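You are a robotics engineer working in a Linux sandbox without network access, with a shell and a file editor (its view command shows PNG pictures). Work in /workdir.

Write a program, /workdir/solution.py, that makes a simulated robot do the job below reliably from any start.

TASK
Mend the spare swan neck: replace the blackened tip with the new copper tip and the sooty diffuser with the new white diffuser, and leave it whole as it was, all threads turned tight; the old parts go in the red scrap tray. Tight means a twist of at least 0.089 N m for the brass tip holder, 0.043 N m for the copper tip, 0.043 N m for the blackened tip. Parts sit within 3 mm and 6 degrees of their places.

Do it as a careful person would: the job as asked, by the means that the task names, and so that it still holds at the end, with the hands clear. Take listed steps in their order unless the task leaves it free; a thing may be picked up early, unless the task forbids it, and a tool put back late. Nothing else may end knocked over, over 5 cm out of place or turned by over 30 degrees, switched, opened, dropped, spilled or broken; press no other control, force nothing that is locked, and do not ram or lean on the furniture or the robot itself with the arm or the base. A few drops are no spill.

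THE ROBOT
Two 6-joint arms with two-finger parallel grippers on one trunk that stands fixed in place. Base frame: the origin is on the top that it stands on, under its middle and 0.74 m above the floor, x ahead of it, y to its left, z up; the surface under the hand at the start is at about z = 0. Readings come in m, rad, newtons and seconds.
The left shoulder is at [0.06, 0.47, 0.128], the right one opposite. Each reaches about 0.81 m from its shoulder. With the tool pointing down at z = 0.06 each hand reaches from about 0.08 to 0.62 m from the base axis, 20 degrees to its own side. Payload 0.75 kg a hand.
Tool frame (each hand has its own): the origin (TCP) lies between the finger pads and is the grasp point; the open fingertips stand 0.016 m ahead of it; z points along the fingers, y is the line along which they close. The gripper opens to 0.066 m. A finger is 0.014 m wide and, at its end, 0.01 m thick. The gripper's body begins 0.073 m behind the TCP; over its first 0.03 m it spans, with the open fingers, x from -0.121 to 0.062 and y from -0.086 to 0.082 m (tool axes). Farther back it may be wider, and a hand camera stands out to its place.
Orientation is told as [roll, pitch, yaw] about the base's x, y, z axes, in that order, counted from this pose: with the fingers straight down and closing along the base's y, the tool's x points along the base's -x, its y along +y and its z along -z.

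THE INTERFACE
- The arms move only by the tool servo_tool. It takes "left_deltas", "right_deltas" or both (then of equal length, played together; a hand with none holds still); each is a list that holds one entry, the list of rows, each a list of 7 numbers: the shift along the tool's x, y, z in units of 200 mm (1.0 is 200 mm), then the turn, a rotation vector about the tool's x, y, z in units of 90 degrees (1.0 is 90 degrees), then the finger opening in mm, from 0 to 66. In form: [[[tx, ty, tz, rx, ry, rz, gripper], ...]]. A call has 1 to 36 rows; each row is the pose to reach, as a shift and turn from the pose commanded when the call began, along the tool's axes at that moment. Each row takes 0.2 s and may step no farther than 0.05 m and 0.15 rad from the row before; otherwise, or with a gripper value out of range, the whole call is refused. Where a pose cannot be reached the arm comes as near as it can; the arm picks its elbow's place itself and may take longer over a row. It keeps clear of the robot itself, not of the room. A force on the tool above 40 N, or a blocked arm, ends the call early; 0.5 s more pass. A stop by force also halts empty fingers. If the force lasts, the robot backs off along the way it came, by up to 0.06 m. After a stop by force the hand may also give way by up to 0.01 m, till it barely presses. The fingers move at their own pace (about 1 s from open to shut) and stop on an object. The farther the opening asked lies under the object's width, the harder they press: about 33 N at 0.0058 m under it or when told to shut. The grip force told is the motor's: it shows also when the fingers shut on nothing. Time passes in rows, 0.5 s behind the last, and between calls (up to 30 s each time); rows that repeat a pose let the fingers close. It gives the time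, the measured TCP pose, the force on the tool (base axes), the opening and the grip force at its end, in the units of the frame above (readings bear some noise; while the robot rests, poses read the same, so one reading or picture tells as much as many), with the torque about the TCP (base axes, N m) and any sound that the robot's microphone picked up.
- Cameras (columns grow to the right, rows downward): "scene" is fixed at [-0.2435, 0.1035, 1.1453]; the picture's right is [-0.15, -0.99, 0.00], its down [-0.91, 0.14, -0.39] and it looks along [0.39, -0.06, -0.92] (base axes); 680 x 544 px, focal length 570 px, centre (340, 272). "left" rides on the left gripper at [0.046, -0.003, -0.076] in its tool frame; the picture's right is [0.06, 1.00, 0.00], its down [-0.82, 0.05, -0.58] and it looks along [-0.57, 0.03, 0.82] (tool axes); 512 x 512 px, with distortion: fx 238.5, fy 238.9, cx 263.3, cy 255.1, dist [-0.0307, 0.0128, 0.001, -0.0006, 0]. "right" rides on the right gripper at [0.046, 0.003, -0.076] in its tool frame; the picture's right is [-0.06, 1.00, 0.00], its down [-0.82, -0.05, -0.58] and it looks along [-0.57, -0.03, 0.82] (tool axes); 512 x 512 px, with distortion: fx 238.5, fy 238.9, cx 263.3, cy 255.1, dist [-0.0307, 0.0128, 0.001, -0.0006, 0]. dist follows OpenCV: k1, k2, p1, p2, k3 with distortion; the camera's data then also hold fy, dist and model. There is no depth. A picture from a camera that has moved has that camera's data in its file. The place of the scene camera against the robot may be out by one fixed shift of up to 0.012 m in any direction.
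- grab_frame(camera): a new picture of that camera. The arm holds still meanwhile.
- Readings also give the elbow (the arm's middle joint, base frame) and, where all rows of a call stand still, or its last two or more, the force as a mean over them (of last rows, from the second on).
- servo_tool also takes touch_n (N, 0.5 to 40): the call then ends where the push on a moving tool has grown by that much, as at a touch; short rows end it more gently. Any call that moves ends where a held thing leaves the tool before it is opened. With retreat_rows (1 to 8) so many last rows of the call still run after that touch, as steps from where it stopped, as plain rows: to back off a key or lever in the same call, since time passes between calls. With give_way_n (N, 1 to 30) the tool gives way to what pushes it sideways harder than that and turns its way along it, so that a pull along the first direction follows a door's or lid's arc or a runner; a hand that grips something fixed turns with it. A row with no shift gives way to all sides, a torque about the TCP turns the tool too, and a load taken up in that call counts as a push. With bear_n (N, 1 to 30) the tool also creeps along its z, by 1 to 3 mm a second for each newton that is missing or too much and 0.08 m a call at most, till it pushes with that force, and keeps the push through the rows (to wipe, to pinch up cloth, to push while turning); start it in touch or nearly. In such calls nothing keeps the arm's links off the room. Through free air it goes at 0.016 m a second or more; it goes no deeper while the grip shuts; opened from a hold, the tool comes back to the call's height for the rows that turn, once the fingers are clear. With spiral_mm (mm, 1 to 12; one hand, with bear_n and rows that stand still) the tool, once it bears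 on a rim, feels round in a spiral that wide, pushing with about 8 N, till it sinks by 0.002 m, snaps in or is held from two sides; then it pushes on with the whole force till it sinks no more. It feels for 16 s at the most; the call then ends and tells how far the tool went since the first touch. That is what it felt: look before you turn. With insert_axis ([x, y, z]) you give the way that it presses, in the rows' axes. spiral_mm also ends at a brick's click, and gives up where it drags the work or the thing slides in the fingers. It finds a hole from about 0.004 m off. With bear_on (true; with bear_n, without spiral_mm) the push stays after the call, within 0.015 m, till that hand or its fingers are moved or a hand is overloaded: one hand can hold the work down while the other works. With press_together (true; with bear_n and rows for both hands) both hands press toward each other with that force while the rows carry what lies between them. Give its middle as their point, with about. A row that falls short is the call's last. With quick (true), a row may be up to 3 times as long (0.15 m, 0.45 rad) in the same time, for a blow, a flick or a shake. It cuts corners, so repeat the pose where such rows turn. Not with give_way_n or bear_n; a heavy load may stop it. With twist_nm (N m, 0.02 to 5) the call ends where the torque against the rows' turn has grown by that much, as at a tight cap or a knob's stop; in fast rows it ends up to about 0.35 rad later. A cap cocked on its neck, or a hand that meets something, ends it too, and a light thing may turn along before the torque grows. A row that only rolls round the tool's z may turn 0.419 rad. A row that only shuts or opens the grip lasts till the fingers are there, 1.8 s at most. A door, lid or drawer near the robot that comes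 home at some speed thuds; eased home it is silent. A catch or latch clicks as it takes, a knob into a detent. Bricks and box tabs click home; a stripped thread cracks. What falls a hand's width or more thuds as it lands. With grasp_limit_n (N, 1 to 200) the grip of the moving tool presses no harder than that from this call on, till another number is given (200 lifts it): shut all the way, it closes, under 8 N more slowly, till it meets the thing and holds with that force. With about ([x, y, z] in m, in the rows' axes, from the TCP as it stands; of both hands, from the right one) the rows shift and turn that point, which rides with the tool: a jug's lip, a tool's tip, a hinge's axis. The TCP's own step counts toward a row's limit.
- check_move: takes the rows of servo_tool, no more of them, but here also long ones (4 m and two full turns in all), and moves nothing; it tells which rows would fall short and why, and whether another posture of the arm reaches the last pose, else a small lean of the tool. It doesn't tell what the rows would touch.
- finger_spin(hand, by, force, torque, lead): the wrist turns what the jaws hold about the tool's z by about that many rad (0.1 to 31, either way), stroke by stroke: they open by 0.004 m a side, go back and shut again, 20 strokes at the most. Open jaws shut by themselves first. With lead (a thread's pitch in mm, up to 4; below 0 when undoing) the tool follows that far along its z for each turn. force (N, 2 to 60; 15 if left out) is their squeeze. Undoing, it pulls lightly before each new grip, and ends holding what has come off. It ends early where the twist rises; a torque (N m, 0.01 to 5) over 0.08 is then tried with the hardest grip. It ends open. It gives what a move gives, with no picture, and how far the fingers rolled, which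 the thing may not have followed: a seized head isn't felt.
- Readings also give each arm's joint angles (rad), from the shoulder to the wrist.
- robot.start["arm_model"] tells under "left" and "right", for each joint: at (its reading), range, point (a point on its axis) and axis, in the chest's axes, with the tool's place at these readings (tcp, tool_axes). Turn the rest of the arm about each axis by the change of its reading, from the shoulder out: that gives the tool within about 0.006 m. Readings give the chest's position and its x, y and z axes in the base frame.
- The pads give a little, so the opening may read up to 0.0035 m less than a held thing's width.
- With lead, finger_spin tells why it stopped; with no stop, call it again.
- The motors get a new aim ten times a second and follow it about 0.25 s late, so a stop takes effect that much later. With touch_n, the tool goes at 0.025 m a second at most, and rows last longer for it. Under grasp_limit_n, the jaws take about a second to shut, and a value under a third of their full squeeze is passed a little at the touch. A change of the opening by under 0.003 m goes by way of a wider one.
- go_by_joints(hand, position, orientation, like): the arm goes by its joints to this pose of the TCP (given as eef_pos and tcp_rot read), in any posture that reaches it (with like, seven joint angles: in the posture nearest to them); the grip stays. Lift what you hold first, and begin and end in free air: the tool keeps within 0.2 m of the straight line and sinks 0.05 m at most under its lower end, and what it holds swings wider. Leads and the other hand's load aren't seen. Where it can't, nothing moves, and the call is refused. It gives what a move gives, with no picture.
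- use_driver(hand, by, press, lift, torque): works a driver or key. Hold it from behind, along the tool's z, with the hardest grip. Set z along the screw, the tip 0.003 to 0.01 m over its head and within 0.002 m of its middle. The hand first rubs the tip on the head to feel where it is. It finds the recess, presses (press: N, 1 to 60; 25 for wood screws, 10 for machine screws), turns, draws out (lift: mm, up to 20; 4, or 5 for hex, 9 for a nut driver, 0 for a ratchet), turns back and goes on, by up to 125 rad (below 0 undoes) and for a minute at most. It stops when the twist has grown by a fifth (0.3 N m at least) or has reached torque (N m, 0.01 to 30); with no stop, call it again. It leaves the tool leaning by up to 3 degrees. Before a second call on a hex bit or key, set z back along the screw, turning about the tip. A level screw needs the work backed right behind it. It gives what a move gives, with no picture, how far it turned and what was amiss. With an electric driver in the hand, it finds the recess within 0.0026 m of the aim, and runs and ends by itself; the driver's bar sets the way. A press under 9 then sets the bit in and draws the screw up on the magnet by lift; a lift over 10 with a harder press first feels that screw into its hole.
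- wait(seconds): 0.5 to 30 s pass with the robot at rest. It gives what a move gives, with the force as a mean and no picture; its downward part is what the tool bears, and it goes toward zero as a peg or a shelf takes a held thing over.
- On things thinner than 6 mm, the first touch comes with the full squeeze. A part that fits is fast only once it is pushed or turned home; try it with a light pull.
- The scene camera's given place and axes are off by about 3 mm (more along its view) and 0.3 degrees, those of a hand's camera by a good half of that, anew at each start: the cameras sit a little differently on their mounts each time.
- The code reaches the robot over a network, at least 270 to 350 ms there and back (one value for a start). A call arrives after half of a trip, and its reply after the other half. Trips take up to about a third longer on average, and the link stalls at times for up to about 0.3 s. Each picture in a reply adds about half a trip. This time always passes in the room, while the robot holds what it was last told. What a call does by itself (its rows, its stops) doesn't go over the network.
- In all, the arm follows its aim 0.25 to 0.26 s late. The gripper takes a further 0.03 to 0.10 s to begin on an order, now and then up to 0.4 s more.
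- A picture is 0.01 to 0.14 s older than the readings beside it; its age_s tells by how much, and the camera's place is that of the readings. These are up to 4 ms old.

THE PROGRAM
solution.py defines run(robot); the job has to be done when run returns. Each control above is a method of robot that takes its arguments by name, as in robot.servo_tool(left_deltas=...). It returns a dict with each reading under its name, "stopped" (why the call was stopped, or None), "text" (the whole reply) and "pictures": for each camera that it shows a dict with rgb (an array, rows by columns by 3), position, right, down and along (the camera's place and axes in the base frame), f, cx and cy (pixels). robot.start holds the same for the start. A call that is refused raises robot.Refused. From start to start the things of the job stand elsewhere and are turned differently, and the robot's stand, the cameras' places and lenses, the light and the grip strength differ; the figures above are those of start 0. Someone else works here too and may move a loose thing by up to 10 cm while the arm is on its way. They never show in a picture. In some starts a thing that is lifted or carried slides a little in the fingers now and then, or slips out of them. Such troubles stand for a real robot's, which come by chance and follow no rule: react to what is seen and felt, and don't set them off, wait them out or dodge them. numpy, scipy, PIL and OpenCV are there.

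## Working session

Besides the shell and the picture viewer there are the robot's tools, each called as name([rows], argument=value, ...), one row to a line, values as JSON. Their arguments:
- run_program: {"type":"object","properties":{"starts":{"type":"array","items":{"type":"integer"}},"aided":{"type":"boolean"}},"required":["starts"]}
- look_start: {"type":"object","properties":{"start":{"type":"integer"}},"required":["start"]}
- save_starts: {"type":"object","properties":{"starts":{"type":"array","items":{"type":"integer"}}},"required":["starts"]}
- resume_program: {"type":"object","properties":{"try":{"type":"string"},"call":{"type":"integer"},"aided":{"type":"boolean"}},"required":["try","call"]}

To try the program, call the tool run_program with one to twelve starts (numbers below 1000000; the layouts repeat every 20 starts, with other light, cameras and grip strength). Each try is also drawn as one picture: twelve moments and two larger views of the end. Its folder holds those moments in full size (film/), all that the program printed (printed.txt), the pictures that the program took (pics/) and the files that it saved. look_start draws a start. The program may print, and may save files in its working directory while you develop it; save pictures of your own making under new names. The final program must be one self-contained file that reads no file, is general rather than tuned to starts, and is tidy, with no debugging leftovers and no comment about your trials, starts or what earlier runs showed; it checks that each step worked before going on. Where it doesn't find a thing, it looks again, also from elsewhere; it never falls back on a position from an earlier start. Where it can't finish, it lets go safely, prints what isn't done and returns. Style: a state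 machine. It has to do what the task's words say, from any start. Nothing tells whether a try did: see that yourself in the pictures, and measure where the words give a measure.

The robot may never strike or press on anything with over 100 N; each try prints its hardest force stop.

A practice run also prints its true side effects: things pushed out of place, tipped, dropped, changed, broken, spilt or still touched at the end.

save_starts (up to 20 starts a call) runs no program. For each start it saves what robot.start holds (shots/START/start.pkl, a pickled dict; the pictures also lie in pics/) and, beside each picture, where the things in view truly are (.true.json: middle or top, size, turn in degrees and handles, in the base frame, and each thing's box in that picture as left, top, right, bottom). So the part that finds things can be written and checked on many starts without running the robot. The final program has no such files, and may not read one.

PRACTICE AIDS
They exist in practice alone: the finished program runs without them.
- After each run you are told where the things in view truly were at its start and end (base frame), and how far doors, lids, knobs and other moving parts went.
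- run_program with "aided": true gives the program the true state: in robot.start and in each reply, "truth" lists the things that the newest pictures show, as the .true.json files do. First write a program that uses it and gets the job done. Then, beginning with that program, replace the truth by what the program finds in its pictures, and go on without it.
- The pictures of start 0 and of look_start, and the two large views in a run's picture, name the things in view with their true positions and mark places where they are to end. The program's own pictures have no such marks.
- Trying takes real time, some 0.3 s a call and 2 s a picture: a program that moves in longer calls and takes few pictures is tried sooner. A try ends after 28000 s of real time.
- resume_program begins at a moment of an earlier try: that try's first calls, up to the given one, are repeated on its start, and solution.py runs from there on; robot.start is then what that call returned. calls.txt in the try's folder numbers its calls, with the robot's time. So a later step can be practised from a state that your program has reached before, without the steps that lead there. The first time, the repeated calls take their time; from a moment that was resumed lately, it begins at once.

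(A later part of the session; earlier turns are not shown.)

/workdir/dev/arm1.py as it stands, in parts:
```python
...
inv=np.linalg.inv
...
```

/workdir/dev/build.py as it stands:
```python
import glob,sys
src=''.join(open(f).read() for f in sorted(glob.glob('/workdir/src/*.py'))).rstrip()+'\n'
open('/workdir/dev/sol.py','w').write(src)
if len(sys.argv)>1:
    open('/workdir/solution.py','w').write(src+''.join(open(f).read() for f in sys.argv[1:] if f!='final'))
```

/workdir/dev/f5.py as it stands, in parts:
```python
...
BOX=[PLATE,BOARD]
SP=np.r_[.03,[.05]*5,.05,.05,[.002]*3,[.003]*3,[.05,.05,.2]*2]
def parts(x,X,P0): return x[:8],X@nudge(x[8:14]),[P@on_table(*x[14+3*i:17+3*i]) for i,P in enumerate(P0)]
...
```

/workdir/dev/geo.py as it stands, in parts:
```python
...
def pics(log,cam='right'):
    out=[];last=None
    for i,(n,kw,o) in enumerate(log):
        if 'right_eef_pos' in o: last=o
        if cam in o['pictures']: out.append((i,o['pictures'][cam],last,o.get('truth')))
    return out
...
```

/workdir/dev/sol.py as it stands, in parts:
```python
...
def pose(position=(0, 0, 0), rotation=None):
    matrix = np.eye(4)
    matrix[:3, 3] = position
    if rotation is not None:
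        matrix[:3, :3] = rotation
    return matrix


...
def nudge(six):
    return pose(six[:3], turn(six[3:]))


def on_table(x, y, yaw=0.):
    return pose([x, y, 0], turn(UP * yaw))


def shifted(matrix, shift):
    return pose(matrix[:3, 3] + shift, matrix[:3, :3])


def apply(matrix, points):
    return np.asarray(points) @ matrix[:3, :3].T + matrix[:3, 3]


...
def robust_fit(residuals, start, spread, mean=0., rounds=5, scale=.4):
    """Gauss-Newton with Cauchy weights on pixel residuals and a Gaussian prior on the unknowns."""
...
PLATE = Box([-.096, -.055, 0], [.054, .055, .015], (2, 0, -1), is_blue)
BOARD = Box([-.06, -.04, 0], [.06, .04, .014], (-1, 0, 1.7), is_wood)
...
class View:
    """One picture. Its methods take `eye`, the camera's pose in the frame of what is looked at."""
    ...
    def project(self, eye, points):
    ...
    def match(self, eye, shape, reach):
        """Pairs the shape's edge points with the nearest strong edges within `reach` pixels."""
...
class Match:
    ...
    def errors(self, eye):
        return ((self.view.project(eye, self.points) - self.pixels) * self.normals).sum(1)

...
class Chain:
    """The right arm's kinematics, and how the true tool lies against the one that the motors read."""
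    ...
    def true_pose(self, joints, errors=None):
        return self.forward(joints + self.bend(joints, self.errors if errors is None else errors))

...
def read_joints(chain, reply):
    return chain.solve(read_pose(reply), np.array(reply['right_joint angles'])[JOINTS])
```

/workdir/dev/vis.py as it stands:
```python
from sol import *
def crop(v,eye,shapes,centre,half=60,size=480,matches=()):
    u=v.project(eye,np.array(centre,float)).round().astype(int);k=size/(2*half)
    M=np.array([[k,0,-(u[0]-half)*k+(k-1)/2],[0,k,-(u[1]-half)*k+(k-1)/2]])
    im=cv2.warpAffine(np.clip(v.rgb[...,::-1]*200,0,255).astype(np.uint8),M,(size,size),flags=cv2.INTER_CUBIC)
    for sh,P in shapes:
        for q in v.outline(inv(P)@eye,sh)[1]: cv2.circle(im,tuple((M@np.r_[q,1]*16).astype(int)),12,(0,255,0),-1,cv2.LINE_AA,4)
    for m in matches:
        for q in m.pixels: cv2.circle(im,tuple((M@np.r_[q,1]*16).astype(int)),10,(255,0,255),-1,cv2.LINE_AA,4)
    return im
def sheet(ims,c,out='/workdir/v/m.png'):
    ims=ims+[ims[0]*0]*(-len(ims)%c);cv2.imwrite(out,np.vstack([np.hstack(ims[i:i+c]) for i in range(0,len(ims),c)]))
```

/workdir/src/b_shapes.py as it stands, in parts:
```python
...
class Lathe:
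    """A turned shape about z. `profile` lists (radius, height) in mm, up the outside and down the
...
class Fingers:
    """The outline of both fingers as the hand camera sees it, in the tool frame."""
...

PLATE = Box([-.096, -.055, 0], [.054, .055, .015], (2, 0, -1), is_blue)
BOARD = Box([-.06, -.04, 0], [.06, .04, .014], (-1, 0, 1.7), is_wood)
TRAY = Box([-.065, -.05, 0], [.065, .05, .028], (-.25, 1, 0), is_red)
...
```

```bash
cd /workdir; cat dev/arm1.py; cat dev/f4.py; cat dev/f5.py
```

```text
import numpy as np, pickle, time, os, cv2
from scipy.spatial.transform import Rotation as Rot
np.set_printoptions(precision=1,suppress=True,linewidth=200)
R0 = np.diag([-1., 1., -1.])
def rpy2R(rpy): return Rot.from_euler('xyz', rpy).as_matrix() @ R0
def T_(R,p):
    T=np.eye(4);T[:3,:3]=R;T[:3,3]=p;return T
def orth(M):
    u,_,v=np.linalg.svd(M);return u@v
def dT(x): return T_(Rot.from_rotvec(x[3:6]).as_matrix(),x[:3])
def toolT(o,h='right'): return T_(rpy2R(o[h+'_tcp_rot']),o[h+'_eef_pos'])
def qof(o,h='right'): return np.array(o[h+'_joint angles'])[[0,1,3,4,5,6]]
def dpose(A,B): return np.r_[(A[:3,3]-B[:3,3])*1000,np.degrees(Rot.from_matrix(A[:3,:3]@B[:3,:3].T).as_rotvec())]
inv=np.linalg.inv
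def Tl(p,lean=0,q6=0):
    az=np.arctan2(p[1]+.47,p[0]-.06)
    return T_(Rot.from_euler('ZYZ',[az,-lean,-q6]).as_matrix()@R0,np.array(p,float))
def flatq6(p,hexyaw,near):
    az=np.arctan2(p[1]+.47,p[0]-.06);q=az+np.pi/2-hexyaw;s=np.pi/3
    return q+np.round((near-q)/s)*s
class Kin:
    def __init__(s,m):
        k=[0,1,3,4,5,6]
        s.at=np.array(m['at'])[k];s.pt=np.array(m['point'])[k]+[0,0,.128];s.ax=np.array(m['axis'])[k];s.ax/=np.linalg.norm(s.ax,axis=1)[:,None]
        s.T=T_(orth(np.array(m['tool_axes']).T),np.array(m['tcp'])+[0,0,.128])
    def fk(s,q,full=False):
        T=np.eye(4);P=[];A=[]
        for a,p,d in zip(s.ax,s.pt,q-s.at):
            P.append(T[:3,:3]@p+T[:3,3]);A.append(T[:3,:3]@a)
            R=cv2.Rodrigues(a*d)[0];T=T@T_(R,p-R@p)
        return (T@s.T,np.array(P),np.array(A)) if full else T@s.T
    def ik(s,T,q):
        q=q.copy()
        for i in range(30):
            F,P,A=s.fk(q,True);J=np.r_[np.cross(A,F[:3,3]-P).T,A.T]
            e=np.r_[T[:3,3]-F[:3,3],Rot.from_matrix(T[:3,:3]@F[:3,:3].T).as_rotvec()];d=np.linalg.solve(J,e)
            q+=d/max(1,abs(d).max()/.4)
            if abs(d).max()<1e-6: break
        return q
class Arm:
    def __init__(s,robot,model,g):
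        s.r=robot;s.o=robot.start;s.K=Kin(model);s.g=g;s.log=[('start',{},robot.start)];s.o=s.o if 'right_width' in s.o else s.call('wait',seconds=.5);s.grip=0. if s.o['right_grip_force']>3 else min(66.,s.o['right_width']*1000//1)
        s.qc=None
    def call(s,name,**kw):
        o=getattr(s.r,name)(**kw)
        if 'right_eef_pos' in o: s.o=o
        s.log.append((name,kw,o));return o
    def q(s): return s.K.ik(toolT(s.o),qof(s.o))
    def dq(s,q):
        T,P,A=s.K.fk(q,True);g=s.g
        tau=np.cross(P[4]-P,[0,0,-1]);tau=(tau*A).sum(1)
        return g[:6]+np.r_[0,g[6]*tau[1],g[7]*tau[2],0,0,0]
    def sag(s,q):
        T,P,A=s.K.fk(q,True);u=np.cross(A[1],[0,0,1]);l=np.array([P[2]-P[1],P[4]-P[2],T[:3,3]-P[4]])@u
        e=np.array([0,l@[.063,.047,.018],l@[0,.021,.008],0,l[2]*.025,0])
        return e,np.array([.004,.018+.85*abs(e[1]),.015,.004,.008,.005])/2
    def true(s): q=s.q();return s.K.fk(q+s.dq(q))
    def qfor(s,T,q=None):
        qt=s.K.ik(T,s.q() if q is None else q);q=qt
        for i in range(3): q=qt-s.dq(q)
        return q
    def jump(s,q):
        qc=q-s.sag(q)[0];T=s.K.fk(qc)
        o=s.call('go_by_joints',hand='right',position=list(map(float,T[:3,3])),orientation=list(map(float,Rot.from_matrix(T[:3,:3]@R0.T).as_euler('xyz'))),like=list(map(float,np.insert(qc,2,0))));s.qc=None if o['stopped'] else qc;return o
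    def sync(s):
        if s.qc is None: s.jump(s.q())
    def send(s,qs,grip=None,**kw):
        if grip is not None: s.grip=grip
        s.sync()
        while qs:
            part,qs=qs[:36],qs[36:];rows=[];Ci=inv(s.K.fk(s.qc))
            for q in part:
                D=Ci@s.K.fk(q);rows.append([float(x) for x in np.r_[D[:3,3]/.2,Rot.from_matrix(D[:3,:3]).as_rotvec()/(np.pi/2),s.grip]])
            o=s.call('servo_tool',right_deltas=[rows],**kw);s.qc=part[-1]
            if o['stopped'] or 'bear_n' in kw: s.qc=None;break
        return o
    def still(s,n=2,grip=None,**kw):
        if grip is not None: s.grip=grip
        o=s.call('servo_tool',right_deltas=[[[0.]*6+[s.grip]]*n],**kw)
        if o['stopped'] or 'bear_n' in kw: s.qc=None
        return o
    def fingers(s,w,**kw): return s.still(2,w,**kw)
    def glide(s,T,step=.02,turn=.1,centre=True,start=None,**kw):
        s.sync();A=s.true() if start is None else start;r=Rot.from_matrix(A[:3,:3].T@T[:3,:3]).as_rotvec();d=T[:3,3]-A[:3,3]
        n=int(max(1,np.ceil(np.linalg.norm(d)/step),np.ceil(np.linalg.norm(r)/turn)));q=s.q();sg=np.zeros(6);out=[]
        for i in range(n):
            f=(i+1)/n;qn=s.qfor(T_(A[:3,:3]@Rot.from_rotvec(r*f).as_matrix(),A[:3,3]+d*f),q)
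            sg=np.clip(sg+(qn-q)/.002,-1,1);q=qn;e,h=s.sag(q);out.append(q-e+sg*h)
        return s.send(out+([out[-1]]*2+[q-e] if centre else []),**kw)
    def settle(s,T,tol=.6,n=6,step=.01):
        for i in range(n):
            s.glide(T,step);e=dpose(s.true(),T)
            if np.linalg.norm(e[:2])<tol and abs(e[2])<1.5*tol: break
        print('  settle',i+1,e)
    def up(s,dz,step=.01,**kw):
        T=s.true();T[2,3]+=dz;return s.glide(T,step,**kw)
    def roll(s,ang,rate=.3,dz=0,hold=0,**kw):
        s.sync();n=int(np.ceil(abs(ang)/rate));q=s.qc;B=s.K.fk(q);B[2,3]+=dz;d=s.K.ik(B,q)-q;d[5]+=ang
        return s.send([q+d*(i+1)/n for i in range(n)]+[q+d]*hold,**kw)
    def rollto(s,q6,**kw): return s.roll(q6-s.q()[5],**kw)
    def pic(s,cam='right'): return s.call('grab_frame',camera=cam)
    def show(s,tag=''):
        o=s.o;T=s.true();print(tag,len(s.log)-1,T[:3,3]*1000,np.degrees(Rot.from_matrix(T[:3,:3]@R0.T).as_euler('xyz')),'F',o['right_ft_force'],'Tz',o['right_wrist_torque'][2],'w',o['right_width'],(o['stopped'] or '')[:70],[l for l in o['text'].split('\n') if not l.startswith(('left','right_','chest','clock','stopped','taken','right joints'))] or '')
    def th(s,name):
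        for n,kw,o in s.log[::-1]:
            for t in o.get('truth',[]):
                if name in t['name']: return t
    def pos(s,name): t=s.th(name);return np.array(t.get('centre',t.get('top')),float)
    def yw(s,*names):
        s.pic();print('     ',[(t['name'][:5],t['centre'],t['yaw'],t['tilt']) for t in s.log[-1][2]['truth'] if any(n in t['name'] for n in names)])
    def steps(s,n,ang,*names):
        for k in range(n):
            s.roll(ang,rate=.02,hold=1);t=[s.o['right_wrist_torque'][2]]+[s.call('wait',seconds=.5)['right_wrist_torque'][2] for i in range(1)];print('   q6 %.1f'%np.degrees(s.q()[5]),t,s.o['right_width'],[l for l in s.log[-2][2]['text'].split('\n') if 'heard' in l],end='');s.yw(*names)
    def save(s): pickle.dump(s.log,open('log.pkl','wb'))
def over(a,p,z,q6=0,lean=0,H=.25):
    T=a.true()
    if T[2,3]<H-.01: T[2,3]=H;a.glide(T,.025)
    q=a.qfor(Tl([p[0],p[1],H],lean,0),np.array([np.arctan2(p[1]+.47,p[0]-.06),.2,1.4,0,1.5,0]));q[5]+=q6;a.jump(q)
    if z<H: a.glide(Tl([p[0],p[1],z],lean,q6),.025)
def press(a,T):
    a.glide(T,.0015,centre=False);a.show('press');a.jump(a.q());a.show('relax')
def screw(a,name,ang,n,pitch):
    for k in range(n):
        a.fingers(30);a.roll(-ang,.4);a.fingers(0);a.roll(ang,.1,dz=-pitch*ang/6.28,twist_nm=.12);a.show('r');a.yw(name)
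        if a.o['stopped']: break
def totray(a,p,z):
    T=a.true();T[2,3]=.24;a.glide(T,.025)
    a.glide(Tl([p[0],p[1]-.03,.15],.5),.03);a.glide(Tl([p[0],p[1],z+.015],.5),.02)
    a.glide(Tl([p[0],p[1],z-.01],.5),.002,touch_n=5,centre=False);a.show('touch');a.jump(a.q());a.fingers(30);a.glide(Tl([p[0],p[1]-.03,.15],.5),.03);a.pic();a.glide(Tl([N[0],N[1]+.05,.25]),.03)
from vis import *
import pickle,time
from geo import pics
np.set_printoptions(precision=2,suppress=True,linewidth=200)
L=pickle.load(open('layouts.pkl','rb'));H=pickle.load(open('fing.pkl','rb'))
S=(1, 3, 7, 9, 10, 11, 13, 14, 16, 19, 25, 38);out={}
for r in S:
    t=time.time();log=pickle.load(open(f'../runs/030_start{r}/log.pkl','rb'));ch=Chain(log[0][2]);T=L[r%20]
    V=[View(p,read_joints(ch,o),o['right_width']) for i,p,o,_ in pics(log)[2:]];X=H[r]
    for v in V:
        m=np.zeros(v.clear.shape,np.uint8)
        for side,e in zip(Fingers(v.opening).sides,(-1,1)):
            u=v.project(X,side);u=np.r_[[u[1]+(u[0]-u[1])*4],u[1:3],[u[2]+(u[3]-u[2])*4],[[256+e*2000,900]]]
            cv2.fillPoly(m,[u.round().astype(np.int32)],1)
        v.clear[cv2.dilate(m,np.ones((7,7)))>0]=0
    obs=[];row=[]
    for k,v in enumerate(V):
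        eye=ch.forward(v.joints)@X
        for b,(box,n) in enumerate(((PLATE,'nickel gas shroud'),(BOARD,'spares board'))):
            f=spot_box(v,eye,box,np.array(T[n]['centre']),.08,tilt=.1)
            if f:
                P,m=f;obs.append((k,b,inv(P)@eye,m));row.append('%d%s%.0f'%(k,'pb'[b],m.share(inv(P)@eye)*100))
                if b==0 and abs((np.degrees(np.arctan2(P[1,0],P[0,0]))-T['swan neck holder']['yaw']+180)%360-180)>20: row[-1]+='!'
    print(r,' '.join(row),round(time.time()-t))
    out[r]=(ch,V,X,obs)
pickle.dump(out,open('/tmp/f4.pkl','wb'))
from vis import *
import pickle,time,sys
np.set_printoptions(precision=2,suppress=True,linewidth=220)
L=pickle.load(open('layouts.pkl','rb'));D=pickle.load(open('/tmp/f4.pkl','rb'))
BOX=[PLATE,BOARD]
SP=np.r_[.03,[.05]*5,.05,.05,[.002]*3,[.003]*3,[.05,.05,.2]*2]
def parts(x,X,P0): return x[:8],X@nudge(x[8:14]),[P@on_table(*x[14+3*i:17+3*i]) for i,P in enumerate(P0)]
def bundle(ch,V,X,P0,obs,fing,x,rounds=4,scale=.4):
    def res(x):
        e,M,P=parts(x,X,P0);E={k:ch.true_pose(V[k].joints,e)@M for k in {o[0] for o in obs}}
        return np.concatenate([m.errors(inv(P[b])@E[k]) for k,b,m in obs]+[m.errors(M) for m in fing])
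    return robust_fit(res,x,SP*3,rounds=rounds,scale=scale)
if __name__=='__main__':
  out={}
  for r,(ch,V,X,obs) in D.items():
    t=time.time();P0=[]
    for b in(0,1):
        k,_,E,m=max([o for o in obs if o[1]==b],key=lambda o:o[3].share(o[2]));P=ch.forward(V[k].joints)@X@inv(E);P0.append(on_table(P[0,3],P[1,3],np.arctan2(P[1,0],P[0,0])))
    O=[]
    for k,b,E,m in obs:
        P=ch.forward(V[k].joints)@X@inv(E)
        if P[:3,0]@P0[b][:3,0]<0:
            F=on_table(*BOX[b].middle[:2],np.pi)@on_table(*-BOX[b].middle[:2]);m=V[k].match(inv(F)@E,BOX[b],2)
        O.append((k,b,m))
    fing=[v.match(X,Fingers(v.opening),2) for v in V[::3]]
    x=bundle(ch,V,X,P0,O,fing,np.zeros(20),3,20);x=bundle(ch,V,X,P0,O,fing,x,3,2)
    for w in(3,2):
        e,M,P=parts(x,X,P0);O=[(k,b,v.match(inv(P[b])@ch.true_pose(v.joints,e)@M,BOX[b],w)) for k,v in enumerate(V) for b in(0,1)]
        x=bundle(ch,V,X,P0,O,fing,x,3)
    e,M,P=parts(x,X,P0);T=L[r%20]
    print(r,np.degrees(e),x[8:11]*1000,np.degrees(x[11:14]),[(P[b][:2,3]-T[n]['centre'][:2])*1000 for b,n in enumerate(('nickel gas shroud','spares board'))],round(time.time()-t))
    print('    ',' '.join('%.2f'%np.median(abs(m.errors(inv(P[b])@ch.true_pose(V[k].joints,e)@M))) if len(m.points)>30 else '-' for k,b,m in O))
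    out[r]=(ch,V,X,P0,x,O,fing)
  pickle.dump(out,open('/tmp/f5.pkl','wb'))
```

```bash
cd /workdir; cat dev/f6.py; cat dev/vis.py; cat dev/geo.py; cat solution.py | tail -50; python3 - <<'E'
import pickle,json
L=pickle.load(open('dev/layouts.pkl','rb'))
for k,v in L[2].items(): print(k,v)
E
```

```text
from f5 import *
R=pickle.load(open('/tmp/f5.pkl','rb'));G=[]
for r,(ch,V,X,P0,x,O,fing) in R.items():
    def geo(m,b,g):
        B=BOX[b];g=g[4*b:4*b+4];s=(m.points-(B.low+B.high)/2)/(B.high-B.low)
        return m.points+s*[g[0],g[1],0]+np.outer((s[:,2]+.5)*g[2]+(.5-s[:,2])*g[3]*b,UP)
    def res(y,sep=False):
        e,M,P=parts(y[:20],X,P0);E={k:ch.true_pose(v.joints,e)@M for k,v in enumerate(V)}
        r=[((m.view.project(inv(P[b])@E[k],geo(m,b,y[20:]))-m.pixels)*m.normals).sum(1)+y[28+b] for k,b,m in O]
        return r if sep else np.concatenate(r+[m.errors(M) for m in fing])
    y=robust_fit(res,np.r_[x,np.zeros(10)],np.r_[SP*3,[.01]*8,1,1],rounds=8);G.append(y[20:])
    print(r,np.degrees(y[:8]),y[20:28]*1000,y[28:]);print('    ',' '.join('%.2f'%np.median(abs(e)) if len(e)>30 else '-' for e in res(y,True)))
print(np.median(G,0)*1000,np.std(G,0)*1000)
from sol import *
def crop(v,eye,shapes,centre,half=60,size=480,matches=()):
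    u=v.project(eye,np.array(centre,float)).round().astype(int);k=size/(2*half)
    M=np.array([[k,0,-(u[0]-half)*k+(k-1)/2],[0,k,-(u[1]-half)*k+(k-1)/2]])
    im=cv2.warpAffine(np.clip(v.rgb[...,::-1]*200,0,255).astype(np.uint8),M,(size,size),flags=cv2.INTER_CUBIC)
    for sh,P in shapes:
        for q in v.outline(inv(P)@eye,sh)[1]: cv2.circle(im,tuple((M@np.r_[q,1]*16).astype(int)),12,(0,255,0),-1,cv2.LINE_AA,4)
    for m in matches:
        for q in m.pixels: cv2.circle(im,tuple((M@np.r_[q,1]*16).astype(int)),10,(255,0,255),-1,cv2.LINE_AA,4)
    return im
def sheet(ims,c,out='/workdir/v/m.png'):
    ims=ims+[ims[0]*0]*(-len(ims)%c);cv2.imwrite(out,np.vstack([np.hstack(ims[i:i+c]) for i in range(0,len(ims),c)]))
import numpy as np, cv2, pickle
from scipy.spatial.transform import Rotation as Rot
from scipy.optimize import least_squares
from scipy.ndimage import map_coordinates
R0 = np.diag([-1., 1., -1.])
def rpy2R(rpy): return Rot.from_euler('xyz', rpy).as_matrix() @ R0
def T_(R,p):
    T=np.eye(4);T[:3,:3]=R;T[:3,3]=p;return T
def Rz(a): return Rot.from_rotvec([0,0,a]).as_matrix()
def orth(M):
    u,_,v=np.linalg.svd(M);return u@v
def camT(p): return T_(orth(np.stack([p['right'],p['down'],p['along']],1)),p['position'])
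def proj(p,T,X):
    X=np.atleast_2d(X);c=(X-T[:3,3])@T[:3,:3]
    x=c[:,0]/c[:,2];y=c[:,1]/c[:,2]
    if 'dist' in p:
        k1,k2,p1,p2,k3=p['dist'];r=x*x+y*y;s=1+k1*r+k2*r*r+k3*r**3
        x,y=x*s+2*p1*x*y+p2*(r+2*x*x),y*s+p1*(r+2*y*y)+2*p2*x*y
    return np.stack([p['f']*x+p['cx'],p.get('fy',p['f'])*y+p['cy']],1)
def ray(p,T,uv):
    uv=np.atleast_2d(uv).astype(float)
    K=np.array([[p['f'],0,p['cx']],[0,p.get('fy',p['f']),p['cy']],[0,0,1]])
    n=cv2.undistortPoints(uv[:,None],K,np.array(p.get('dist',np.zeros(5)),float))[:,0]
    return np.c_[n,np.ones(len(n))]@T[:3,:3].T
def onz(p,T,uv,z):
    d=ray(p,T,uv);return T[:3,3]+d*((z-T[2,3])/d[:,2])[:,None]
def pics(log,cam='right'):
    out=[];last=None
    for i,(n,kw,o) in enumerate(log):
        if 'right_eef_pos' in o: last=o
        if cam in o['pictures']: out.append((i,o['pictures'][cam],last,o.get('truth')))
    return out
def toolT(o,h='right'): return T_(rpy2R(o[h+'_tcp_rot']),o[h+'_eef_pos'])
def dT(x): return T_(Rot.from_rotvec(x[3:6]).as_matrix(),x[:3])
    def yw(s,*names):
        s.pic();print('     ',[(t['name'][:5],t['centre'],t['yaw'],t['tilt']) for t in s.log[-1][2]['truth'] if any(n in t['name'] for n in names)])
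    def steps(s,n,ang,*names):
        for k in range(n):
            s.roll(ang,rate=.02,hold=1);t=[s.o['right_wrist_torque'][2]]+[s.call('wait',seconds=.5)['right_wrist_torque'][2] for i in range(1)];print('   q6 %.1f'%np.degrees(s.q()[5]),t,s.o['right_width'],[l for l in s.log[-2][2]['text'].split('\n') if 'heard' in l],end='');s.yw(*names)
    def save(s): pickle.dump(s.log,open('log.pkl','wb'))
def over(a,p,z,q6=0,lean=0,H=.25):
    T=a.true()
    if T[2,3]<H-.01: T[2,3]=H;a.glide(T,.025)
    q=a.qfor(Tl([p[0],p[1],H],lean,0),np.array([np.arctan2(p[1]+.47,p[0]-.06),.2,1.4,0,1.5,0]));q[5]+=q6;a.jump(q)
    if z<H: a.glide(Tl([p[0],p[1],z],lean,q6),.025)
def press(a,T):
    a.glide(T,.0015,centre=False);a.show('press');a.jump(a.q());a.show('relax')
def screw(a,name,ang,n,pitch):
    for k in range(n):
        a.fingers(30);a.roll(-ang,.4);a.fingers(0);a.roll(ang,.1,dz=-pitch*ang/6.28,twist_nm=.12);a.show('r');a.yw(name)
        if a.o['stopped']: break
def totray(a,p,z):
    T=a.true();T[2,3]=.24;a.glide(T,.025)
    a.glide(Tl([p[0],p[1]-.03,.15],.5),.03);a.glide(Tl([p[0],p[1],z+.015],.5),.02)
    a.glide(Tl([p[0],p[1],z-.01],.5),.002,touch_n=5,centre=False);a.show('touch');a.jump(a.q());a.fingers(30);a.glide(Tl([p[0],p[1]-.03,.15],.5),.03);a.pic();a.glide(Tl([N[0],N[1]+.05,.25]),.03)
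def TL(p,lean,side,q6):
    az=np.arctan2(p[1]+.47,p[0]-.06)
    return T_(Rot.from_euler('ZYX',[az,-lean,side]).as_matrix()@Rot.from_euler('Z',-q6).as_matrix()@R0,np.array(p,float))
def run(robot):
    a=Arm(robot,robot.start['arm_model']['right'],np.zeros(8))
    n=a.pos('nickel');b=a.pos('spares');h=a.pos('swan')
    def go(p,lean=0,side=0,q6=0):
        q=a.qfor(TL(p,lean,side,0),np.array([np.arctan2(p[1]+.47,p[0]-.06),.2,1.4,0,1.5,0]));q[5]+=q6
        try: a.jump(q);a.still(1)
        except robot.Refused as e: print('refused',p,lean,side,q6,e);return
        a.pic()
    u=np.r_[(n[:2]-[.06,-.47])/np.linalg.norm(n[:2]-[.06,-.47]),0];v=np.array([-u[1],u[0],0]);Z=np.array([0,0,1.])
    n0=n*[1,1,0];b0=b*[1,1,0]
    a.fingers(12);a.pic();a.fingers(66)
    go(b0+Z*.3);go((b0+n0)/2+Z*.29,0,0,1.3);go((b0+n0)/2+Z*.29,0,0,-1.3)
    for q6 in (-2.4,-1.2,0,1.2,2.4): go(n0+Z*.255,0,0,q6)
    go(n0-u*.12+Z*.25,.4,0,0);go(n0-u*.12+Z*.25,.4,0,1.5)
    go(n0-u*.03+v*.06+Z*.26,0,-.3,1.);go(n0-u*.03-v*.06+Z*.26,0,.3,-1.)
    go(b0+u*.07+Z*.25,-.3,0,0);go(b0+Z*.22,0,0,1.2)
    for q6 in (1.6,0,-1.6): go(b0+Z*.15,0,0,q6)
    go([.06+u[0]*.15,-.47+u[1]*.15,.17],0,0,0)
    a.pic('scene')
    C=a.K.fk(a.qc)
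    for lean in (0,-.2,-.4):
        for q6 in (0,.8,1.57,2.4,3.):
            D=inv(C)@TL([.06+u[0]*.125,-.47+u[1]*.125,.026],lean,0,q6)
            r=a.call('check_move',right_deltas=[[[float(x) for x in np.r_[D[:3,3]/.2,Rot.from_matrix(D[:3,:3]).as_rotvec()/(np.pi/2),30]]]]) if a.th('copper') and a.pos('copper')[1]<-.34 else None
            if r: print(lean,q6,r['text'][:300])
    a.save()
swan neck holder {'name': 'swan neck holder', 'centre': [0.197, -0.062, 0.075], 'size': [0.163, 0.11, 0.15], 'yaw': -143.0, 'tilt': 0, 'foot_top_z': [0.0, 0.15], 'box': [245, 237, 355, 317]}
white diffuser {'name': 'white diffuser', 'centre': [0.168, -0.227, 0.028], 'size': [0.02, 0.02, 0.016], 'yaw': -92.0, 'tilt': 0, 'foot_top_z': [0.02, 0.036], 'box': [357, 191, 369, 206]}
copper tip {'name': 'copper tip', 'centre': [0.087, -0.198, 0.015], 'size': [0.01, 0.01, 0.03], 'yaw': -148.0, 'tilt': 0, 'foot_top_z': [0.0, 0.03], 'box': [396, 231, 403, 242]}
nickel gas shroud {'name': 'nickel gas shroud', 'centre': [0.176, -0.078, 0.154], 'size': [0.028, 0.028, 0.084], 'yaw': -143.0, 'tilt': 0, 'foot_top_z': [0.112, 0.196], 'box': [301, 218, 322, 258]}
blackened tip {'name': 'blackened tip', 'centre': [0.176, -0.078, 0.179], 'size': [0.01, 0.01, 0.03], 'yaw': -143.0, 'tilt': 0, 'foot_top_z': [0.164, 0.194], 'box': [307, 223, 314, 230]}
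red scrap tray {'name': 'red scrap tray', 'top': [0.137, 0.149, 0.004], 'size': [0.12, 0.09], 'yaw': -69.0, 'centre': [0.137, 0.149, 0.004]}
spares board {'name': 'spares board', 'centre': [0.167, -0.255, 0.013], 'size': [0.12, 0.08, 0.026], 'yaw': -92.0, 'tilt': 0, 'foot_top_z': [0.0, 0.026], 'box': [332, 150, 409, 232]}
neck leaflet {'name': 'neck leaflet', 'centre': [0.449, -0.071, 0.133], 'size': [0.42, 0.193, 0.265], 'yaw': -101.0, 'tilt': 0, 'foot_top_z': [0.0, 0.265], 'box': [0, 3, 295, 337]}
```

```bash
cd /workdir/dev; sed -i 's/\[.054, .055, .015\]/[.054, .055, .020]/; s/\[.06, .04, .014\]/[.06, .04, .020]/' ../src/b_shapes.py; python3 build.py; ls /tmp/f4.pkl /tmp/f5.pkl; python3 - <<'E'
from vis import *
import pickle
from geo import pics
log=pickle.load(open('../runs/030_start9/log.pkl','rb'))
P=pics(log)
ims=[cv2.resize(p['rgb'][...,::-1],(384,384),interpolation=cv2.INTER_AREA) for i,p,o,_ in P]
sheet(ims,5)
E
```

```text
/tmp/f4.pkl
/tmp/f5.pkl
```

View /workdir/v/m.png

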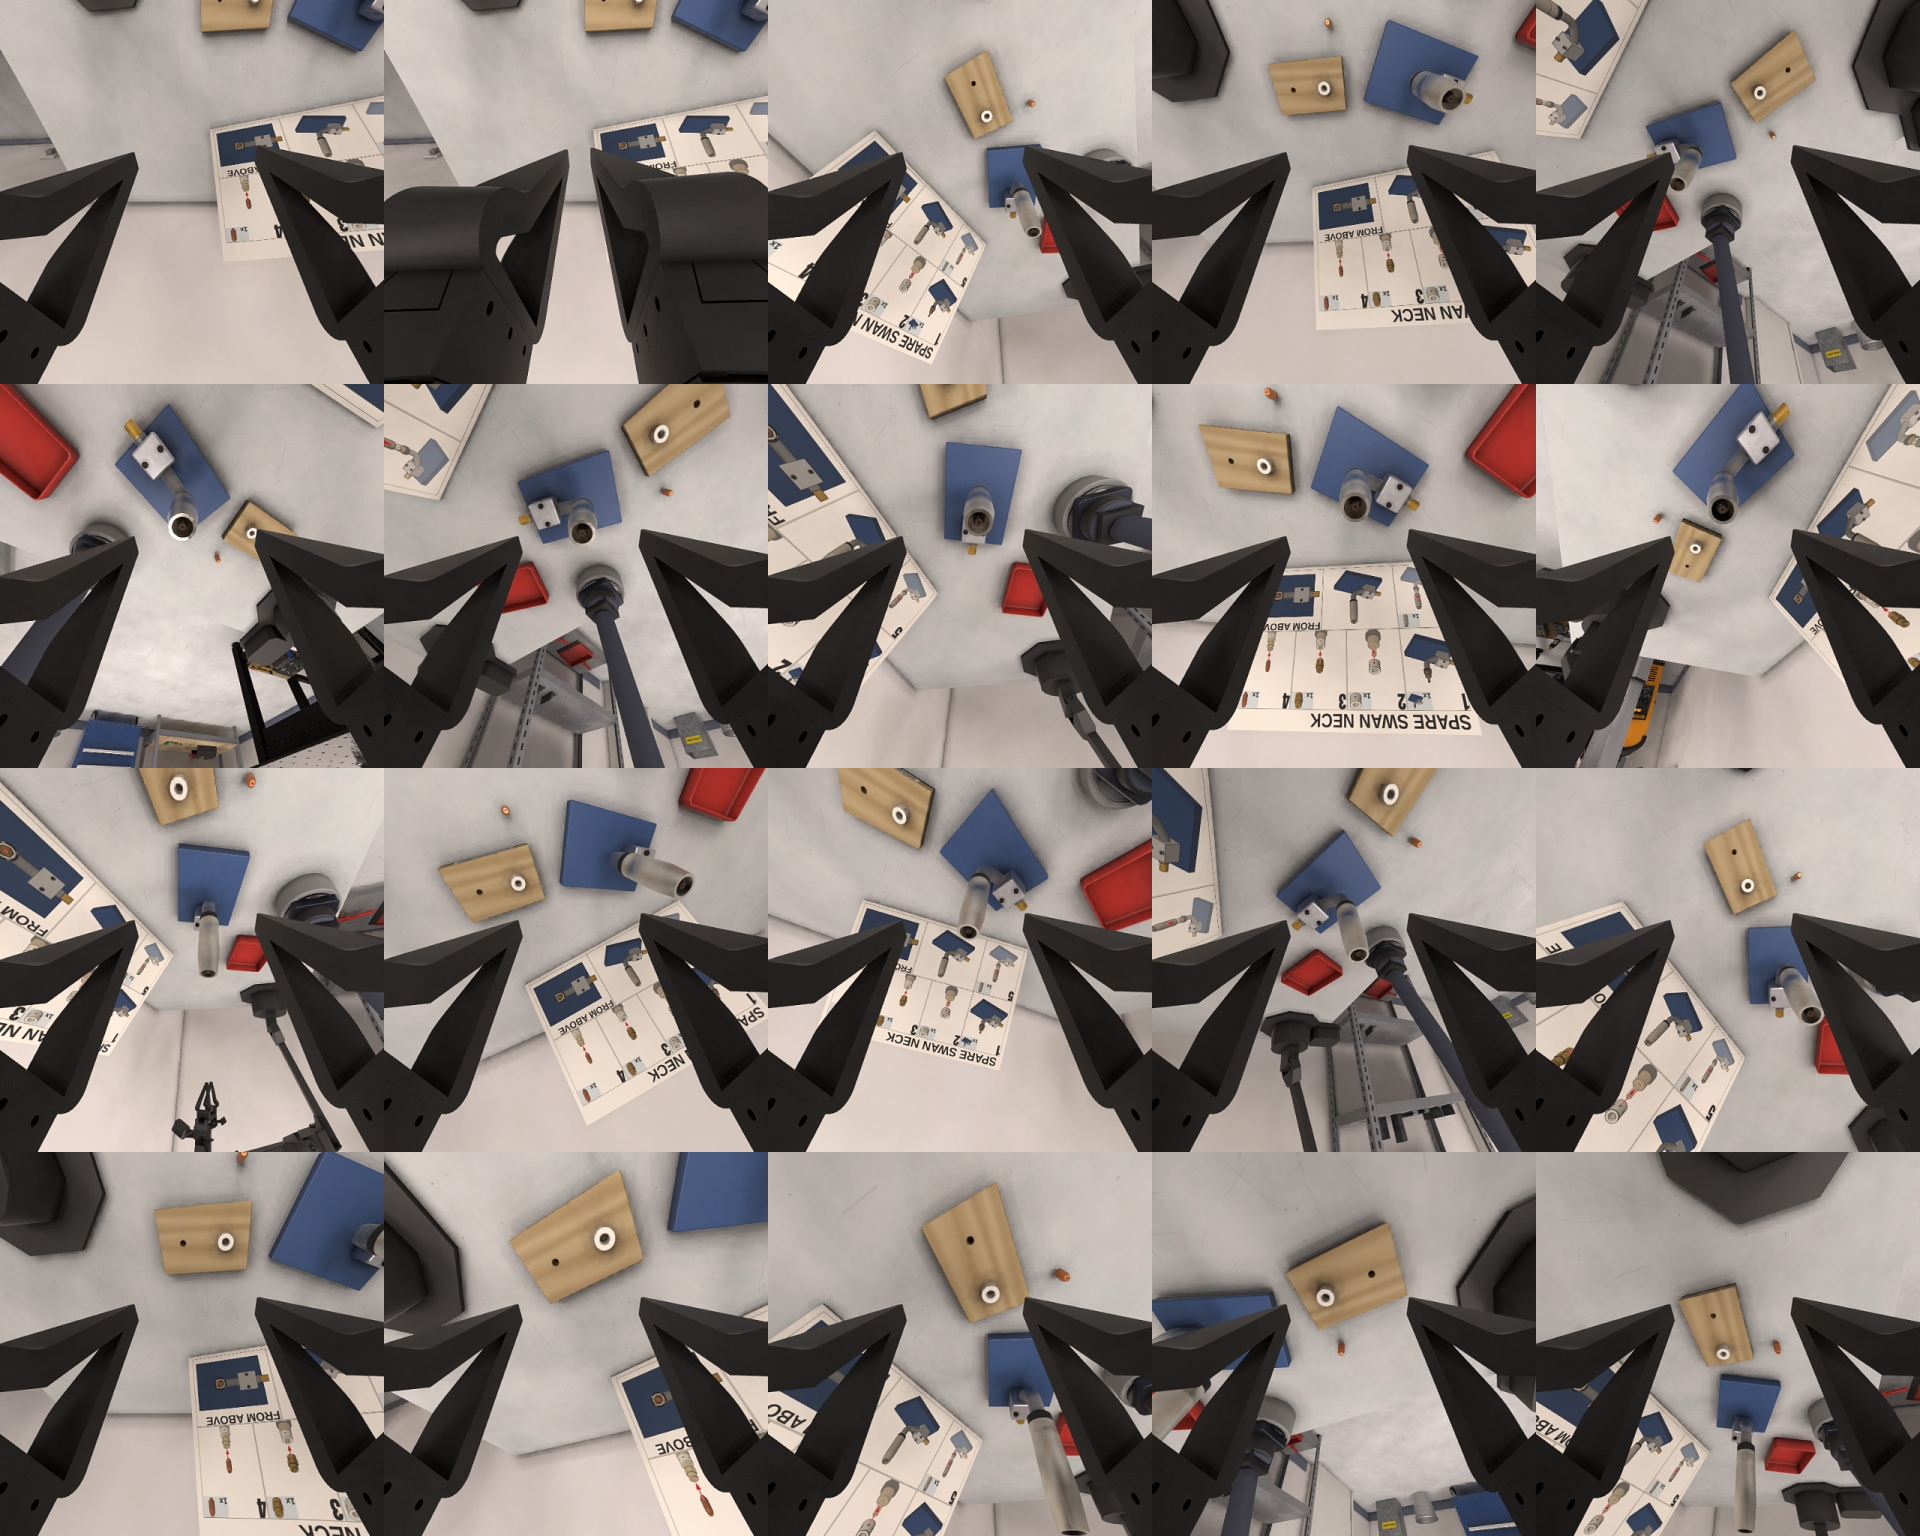

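```bash
cd /workdir/dev; cat > f7.py <<'E'
from f5 import *
R=pickle.load(open('/tmp/f5.pkl','rb'));G=[]
SH=Lathe([(14,0),(14,60),(11.5,84),(9,84),(12,60),(12,0)],(2,3),(0,1))
DF=Lathe([(10,0),(10,16),(5,16),(5,0)],(1,2),(0,))
out={}
for r,(ch,V,X,P0,x,O,fing) in R.items():
    T=L[r%20]
    def geo(m,b,g):
        B=BOX[b];g=g[4*b:4*b+4];s=(m.points-(B.low+B.high)/2)/(B.high-B.low)
        return m.points+s*[g[0],g[1],0]+np.outer((s[:,2]+.5)*g[2]+(.5-s[:,2])*g[3],UP)
    def eyes(y):
        e,M,P=parts(y[:20],X,P0);return [shifted(ch.true_pose(v.joints,e),UP*y[28])@M for v in V],M,P
    e,M,P=parts(x,X,P0);sgn=np.sign(apply(inv(P[1]),T['white diffuser']['centre'])[0])
    def places(y,P): return [P[0]@pose([y[29],y[30],.112]),P[1]@pose([sgn*.028+y[31],y[32],.02])]
    def res(y,sep=False):
        E,M,P=eyes(y);Q=places(y,P)
        r=[((m.view.project(inv(P[b])@E[k],geo(m,b,y[20:]))-m.pixels)*m.normals).sum(1) for k,b,m in O]+[m.errors(inv(Q[b])@E[k]) for k,b,m in O2]
        return r if sep else np.concatenate(r+[m.errors(M) for m in fing])
    y=np.r_[x,np.zeros(13)];y[28]=.005
    for w in (4,3,2,2):
        E,M,P=eyes(y);Q=places(y,P)
        O=[(k,b,v.match(inv(P[b])@E[k],BOX[b],w)) for k,v in enumerate(V) for b in(0,1)]
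        O2=[(k,b,v.match(inv(Q[b])@E[k],(SH,DF)[b],w)) for k,v in enumerate(V) for b in(0,1)]
        y=robust_fit(res,y,np.r_[SP*3,[.01]*13],rounds=2,scale=w/5)
    G.append(y[20:]);E,M,P=eyes(y);out[r]=(V,E,P,places(y,P))
    print(r,np.degrees(y[:8]),y[8:11]*1000,y[20:28]*1000,y[28:]*1000);print('    ',' '.join('%.2f'%np.median(abs(e)) if len(e)>30 else '-' for e in res(y,True)))
print(np.median(G,0)*1000,np.std(G,0)*1000)
pickle.dump(out,open('/tmp/f7.pkl','wb'))
E
time python3 f7.py
```

```text
bash:  4301 Killed                     python3 f7.py

real	2m36.362s
user	2m14.353s
sys	0m30.011s
```

```bash
free -m; cat /sys/fs/cgroup/memory.max; ls -la /tmp/*.pkl; df -h /tmp /workdir; du -sh /workdir/runs
```

```text
               total        used        free      shared  buff/cache   available
Mem:            3987         232        3861          13          33        3754
Swap:              0           0           0
-rw-r--r-- 1 agent agent 1588847622 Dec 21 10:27 /tmp/f4.pkl
-rw-r--r-- 1 agent agent 1589395702 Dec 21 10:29 /tmp/f5.pkl
-rw-r--r-- 1 agent agent  770782917 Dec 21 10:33 /tmp/f7.pkl
Filesystem      Size  Used Avail Use% Mounted on
/dev/vda        252G  6.2G   75G   8% /
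/dev/vda        252G  6.2G   75G   8% /
976M	/workdir/runscat: /sys/fs/cgroup/memory.max: No such file or directory
```

```bash
cd /workdir/dev; python3 - <<'E'
from f5 import *
del D
R=pickle.load(open('/tmp/f5.pkl','rb'))
pickle.dump({r:(X,P0,x) for r,(ch,V,X,P0,x,O,fing) in R.items()},open('cal0.pkl','wb'))
E
rm /tmp/f4.pkl /tmp/f5.pkl /tmp/f7.pkl
cat > ld.py <<'E'
from vis import *
import pickle,time,sys
from geo import pics
np.set_printoptions(precision=2,suppress=True,linewidth=220)
L=pickle.load(open('/workdir/dev/layouts.pkl','rb'))
def maskf(v,X):
    m=np.zeros(v.clear.shape,np.uint8)
    for side,e in zip(Fingers(v.opening).sides,(-1,1)):
        u=v.project(X,side);u=np.r_[[u[1]+(u[0]-u[1])*4],u[1:3],[u[2]+(u[3]-u[2])*4],[[256+e*2000,900]]]
        cv2.fillPoly(m,[u.round().astype(np.int32)],1)
    v.clear[cv2.dilate(m,np.ones((7,7)))>0]=0
def survey(r,X):
    log=pickle.load(open(f'/workdir/runs/030_start{r}/log.pkl','rb'));ch=Chain(log[0][2])
    V=[View(p,read_joints(ch,o),o['right_width']) for i,p,o,_ in pics(log)[2:]]
    for v in V: maskf(v,X)
    return ch,V
BOX=[PLATE,BOARD]
SP=np.r_[.03,[.05]*5,.05,.05,[.002]*3,[.003]*3,[.05,.05,.2]*2]
def parts(x,X,P0): return x[:8],X@nudge(x[8:14]),[P@on_table(*x[14+3*i:17+3*i]) for i,P in enumerate(P0)]
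E
sed -i 's/^from f5 import \*/from ld import */; s#/tmp/f5.pkl#cal0.pkl#; s/^for r,(ch,V,X,P0,x,O,fing) in R.items():/for r,(X,P0,x) in R.items():\n    ch,V=survey(r,X);fing=[v.match(X,Fingers(v.opening),2) for v in V[::3]]/; s/out\[r\]=(V,E,P,places(y,P))/out[r]=(X,y,E,P,places(y,P))/; s#/tmp/f7.pkl#cal1.pkl#' f7.py; time python3 -u f7.py
```

```text
1 [ 0.28  1.6  -0.34 -1.71  0.76 -1.11 -1.95  0.03] [-0.11 -0.36 -0.01] [ 0.75  0.36 -1.44  4.38  1.13  1.25 -1.31  2.22] [ 3.81 -0.38  0.67  0.14  0.08]
     0.22 0.20 0.28 0.23 0.22 0.27 0.23 0.18 0.20 0.15 0.10 - 0.09 0.13 0.22 0.28 0.44 1.08 0.23 0.19 0.16 0.17 0.17 0.36 0.18 0.24 0.29 0.25 - 0.19 0.25 0.17 0.69 0.15 0.43 0.19 0.60 0.20 0.65 0.21 0.23 0.35 0.56 - 0.59 0.37 0.51 - 0.54 0.28 0.59 0.36 0.62 - 1.16 0.25 0.81 0.36 0.45 0.49 0.63 0.27 - 0.34 - 0.39 0.30 0.27 - 0.38 0.62 0.23
3 [-0.18  1.28 -0.7  -0.66  2.4  -1.86 -1.85  0.71] [ 0.1  -0.4   0.04] [ 0.28  0.32 -1.    3.94  1.32  1.34 -1.3   2.29] [ 3.32 -1.12 -0.15  0.09  0.31]
     0.19 0.23 0.18 0.25 0.18 0.25 0.13 0.14 0.15 0.19 0.10 - 0.36 0.17 0.24 0.19 0.21 0.42 0.39 0.38 0.15 0.23 0.25 0.13 0.15 0.25 0.18 0.23 0.17 0.29 0.11 0.18 0.20 0.18 0.17 0.17 0.50 0.28 0.24 0.24 0.39 0.34 0.71 0.22 0.51 0.26 0.55 - 0.57 0.37 0.66 - 0.47 - 0.63 0.42 0.57 0.49 0.57 0.34 0.46 0.27 - 0.27 - 0.41 0.26 0.40 - 0.43 0.60 0.23
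7 [-0.08  1.01 -0.89  1.98 -2.24 -1.04 -2.02  0.85] [ 0.04 -0.57  0.02] [-0.06  0.1  -0.69  3.89  1.41  1.77 -1.42  3.16] [ 2.34 -1.33 -0.51  0.13  0.58]
     0.24 0.25 0.15 0.25 0.17 0.27 0.22 0.13 0.23 0.34 0.14 - 0.20 0.28 0.20 0.19 0.37 - 0.25 0.24 0.11 0.17 0.18 0.16 0.11 0.21 0.30 0.20 0.20 0.21 0.17 0.25 0.54 0.16 0.32 0.21 0.53 0.28 0.74 0.24 0.65 0.40 0.68 - 0.62 0.48 0.69 - 0.62 0.28 0.59 0.24 0.83 - 0.81 0.31 0.50 0.36 0.71 - 0.55 0.43 - 0.30 - 0.41 0.62 0.37 - 0.50 0.57 0.25
9 [-0.09  1.59 -0.31 -3.35  0.81 -0.51 -1.71  0.17] [-0.24 -0.24 -0.14] [ 0.05  0.08 -0.25  4.73  1.26  1.53 -1.04  2.  ] [ 4.37 -1.44  0.74  0.09  0.15]
     0.14 0.26 0.20 0.18 0.19 0.19 0.12 0.28 0.16 0.20 0.13 0.21 0.18 0.31 0.09 0.13 0.24 0.45 0.20 0.30 0.22 0.26 0.26 0.44 0.21 0.25 0.16 0.16 0.14 0.19 0.28 0.26 0.67 0.21 0.17 0.21 0.85 0.29 0.57 0.24 1.17 0.27 0.43 0.28 0.49 0.28 0.52 - 0.40 0.32 0.65 0.24 0.61 0.45 1.20 0.42 0.58 0.39 0.52 0.37 0.36 0.29 - 0.36 - 0.42 0.85 0.34 - 0.37 0.60 0.28
10 [-0.36  0.41 -0.73  3.26  0.83  0.59 -0.84  1.04] [-0.29 -0.05 -0.26] [-0.38 -0.46  0.78  4.    1.39  1.59 -1.32  3.03] [ 2.89 -1.18 -0.62  0.19  0.46]
     0.35 0.36 0.20 0.26 0.24 0.24 0.12 0.10 0.34 0.23 0.20 - 0.24 0.23 0.32 0.36 0.23 - 0.34 0.46 0.13 0.17 0.20 0.13 0.23 0.27 0.23 0.17 0.51 0.29 0.24 0.19 0.20 0.24 0.34 0.19 0.54 0.29 - 0.20 0.47 0.26 0.68 0.29 0.49 0.32 0.43 - 0.32 0.35 0.58 - 0.57 - 0.98 0.38 0.51 0.21 0.56 0.40 0.63 0.31 - 0.26 - 0.42 0.58 0.29 - 0.47 0.67 0.24
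11 [ 0.18  0.87 -2.04 -0.43  2.47  0.58 -0.96  5.08] [ 0.34 -0.11 -0.29] [-0.49 -0.33  0.74  4.31  1.15  1.35 -1.26  2.48] [ 2.17 -0.85 -0.09 -0.23  0.38]
     0.31 0.28 0.14 0.17 0.10 0.19 0.16 0.12 0.22 0.19 0.22 - 0.16 0.14 0.20 0.22 0.26 0.13 0.40 0.52 0.15 0.15 0.25 0.51 0.11 0.22 0.43 0.30 1.13 0.30 0.29 0.14 0.32 0.43 0.23 0.36 0.75 0.24 0.70 0.34 0.18 0.27 0.66 - 0.57 0.35 0.57 - 0.50 0.42 0.68 0.39 0.58 - 0.94 0.45 0.49 0.38 0.54 0.56 0.85 0.37 - 0.32 - 0.40 0.94 0.38 - 0.44 0.39 0.25
13 [-0.54  0.75 -0.54  4.8   0.61 -1.55 -1.45  0.4 ] [-0.21 -0.43 -0.02] [ 0.8   0.77 -1.89  3.52  1.56  1.53 -1.54  2.46] [ 5.28 -1.92  0.06  0.32  0.38]
     0.26 0.20 0.24 0.18 0.28 0.29 0.23 0.13 0.12 0.24 0.33 - 0.14 0.23 0.19 0.19 0.19 - 0.44 0.38 0.18 0.22 0.19 0.20 0.20 0.20 0.10 0.14 0.48 0.19 0.51 0.15 1.66 0.15 0.31 0.17 0.55 0.22 - 0.27 0.57 0.31 0.55 0.22 0.34 0.42 0.51 - 0.43 0.49 0.41 - 0.72 - 0.78 0.35 0.54 - 0.50 0.35 0.63 0.34 - 0.25 - 0.39 0.71 0.31 - 0.38 0.68 0.19
14 [ 0.39  1.93 -1.39 -3.71  3.22  0.58 -3.21  1.39] [-0.19  0.18 -0.1 ] [ 0.55  0.44 -0.79  4.17  1.35  1.63 -1.41  2.56] [ 1.84 -0.84 -0.7   0.28  0.27]
     0.33 0.29 0.40 0.46 0.23 0.21 0.16 0.16 0.20 0.09 0.08 - 0.39 0.57 0.22 0.11 0.45 0.45 0.35 0.98 0.18 0.84 0.19 0.25 0.39 0.28 0.33 0.28 0.14 0.24 0.24 0.15 0.59 0.20 0.26 0.12 0.77 0.33 0.66 0.42 - 0.33 0.66 0.20 0.48 0.33 0.60 - 0.66 0.59 0.42 0.37 0.83 - 0.99 0.58 0.52 - 0.54 0.39 1.09 0.29 - 0.30 - 0.51 0.68 0.30 - 0.35 0.72 0.28
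16 [ 0.03  1.03 -0.94 -0.84  0.93 -1.47 -1.46  1.54] [-0.14 -0.02 -0.09] [ 0.05  0.08 -0.81  3.54  1.12  1.25 -0.96  1.89] [ 3.47 -1.47 -0.66  0.12  0.44]
     0.15 0.21 0.17 0.36 0.15 0.18 0.13 0.13 0.22 0.25 0.17 0.15 0.18 0.24 0.20 0.27 0.21 0.23 0.25 0.22 0.31 0.34 0.27 0.19 0.22 0.19 0.24 0.18 0.30 0.18 0.20 0.15 0.44 0.16 0.11 0.20 0.68 0.28 0.41 0.23 0.59 0.32 0.51 0.18 0.68 0.33 0.59 - 0.48 0.39 0.62 - 0.63 0.37 0.79 0.40 0.50 0.42 0.58 0.41 0.53 0.28 - 0.28 - 0.41 0.72 0.43 - 0.41 0.59 0.26
19 [ 0.23  1.35 -1.15 -2.4  -0.86  0.25 -2.09  2.62] [ 0.07 -0.2  -0.3 ] [ 0.19  0.17 -1.2   3.19  1.36  1.57 -1.53  2.15] [ 3.31 -1.1  -0.23  0.33  0.19]
     0.20 0.18 0.25 0.17 0.13 0.23 0.29 0.09 0.19 0.14 0.18 - 0.19 0.16 0.16 0.21 0.25 - 0.20 0.45 0.20 0.68 0.35 0.24 0.17 0.18 0.18 0.32 0.26 0.19 0.24 0.20 0.60 0.37 0.15 0.12 0.73 0.25 0.28 0.23 0.55 0.32 0.57 0.28 0.68 0.42 0.52 - 0.68 0.26 0.74 - 0.65 - 0.93 0.38 0.52 - 0.52 0.33 0.62 0.35 - 0.29 - 0.34 0.52 0.31 - 0.33 0.66 0.21
25 [ 0.17  1.81 -1.06 -3.36  0.85 -1.62 -2.35  1.07] [-0.44 -0.29 -0.24] [ 0.05 -0.14 -0.71  3.57  1.69  1.77 -1.6   2.6 ] [ 3.77 -1.15  0.02  0.05  0.44]
     0.20 0.22 0.15 0.30 0.24 0.12 0.22 0.11 0.30 0.27 0.23 - 0.20 0.14 0.32 0.14 0.24 0.15 0.29 0.20 0.15 0.22 0.24 0.16 0.13 0.22 0.32 0.27 0.31 0.17 0.23 0.17 0.20 0.22 0.30 0.21 0.81 0.25 0.61 0.31 0.38 0.31 0.68 0.21 0.66 0.46 0.51 - 0.58 0.36 0.58 - 0.60 - 1.10 0.37 0.55 - 0.57 0.31 0.66 0.32 - 0.30 - 0.30 0.78 0.31 - 0.42 0.69 0.22
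38 [-0.39 -0.11 -0.66  2.18 -0.52 -1.59 -0.7   0.76] [ 0.19  0.36 -0.39] [-0.53 -0.26  1.11  4.96  1.24  1.76 -1.13  2.71] [ 0.91 -1.53 -1.65  0.36  0.77]
     0.26 0.24 0.21 0.16 0.37 0.59 0.34 0.14 0.20 0.23 0.21 - 0.24 0.32 0.23 0.14 0.23 - 0.18 0.26 0.15 0.23 0.18 - 0.23 0.23 0.37 0.24 0.21 0.30 0.35 0.24 1.43 0.22 0.23 0.45 0.80 0.25 0.77 0.18 0.36 0.40 0.69 - 0.39 0.48 0.55 - 0.48 0.32 0.56 0.42 0.55 - 0.98 0.32 0.66 0.41 0.75 - 0.77 0.34 - 0.23 - 0.13 0.62 0.26 - 0.31 0.55 0.25
[ 0.05  0.09 -0.75  3.97  1.34  1.55 -1.32  2.47  3.31 -1.17 -0.19  0.13  0.38] [0.42 0.34 0.9  0.5  0.16 0.18 0.19 0.37 1.13 0.38 0.62 0.15 0.18]
real	1m56.895s
user	2m5.329s
sys	0m1.351s
```

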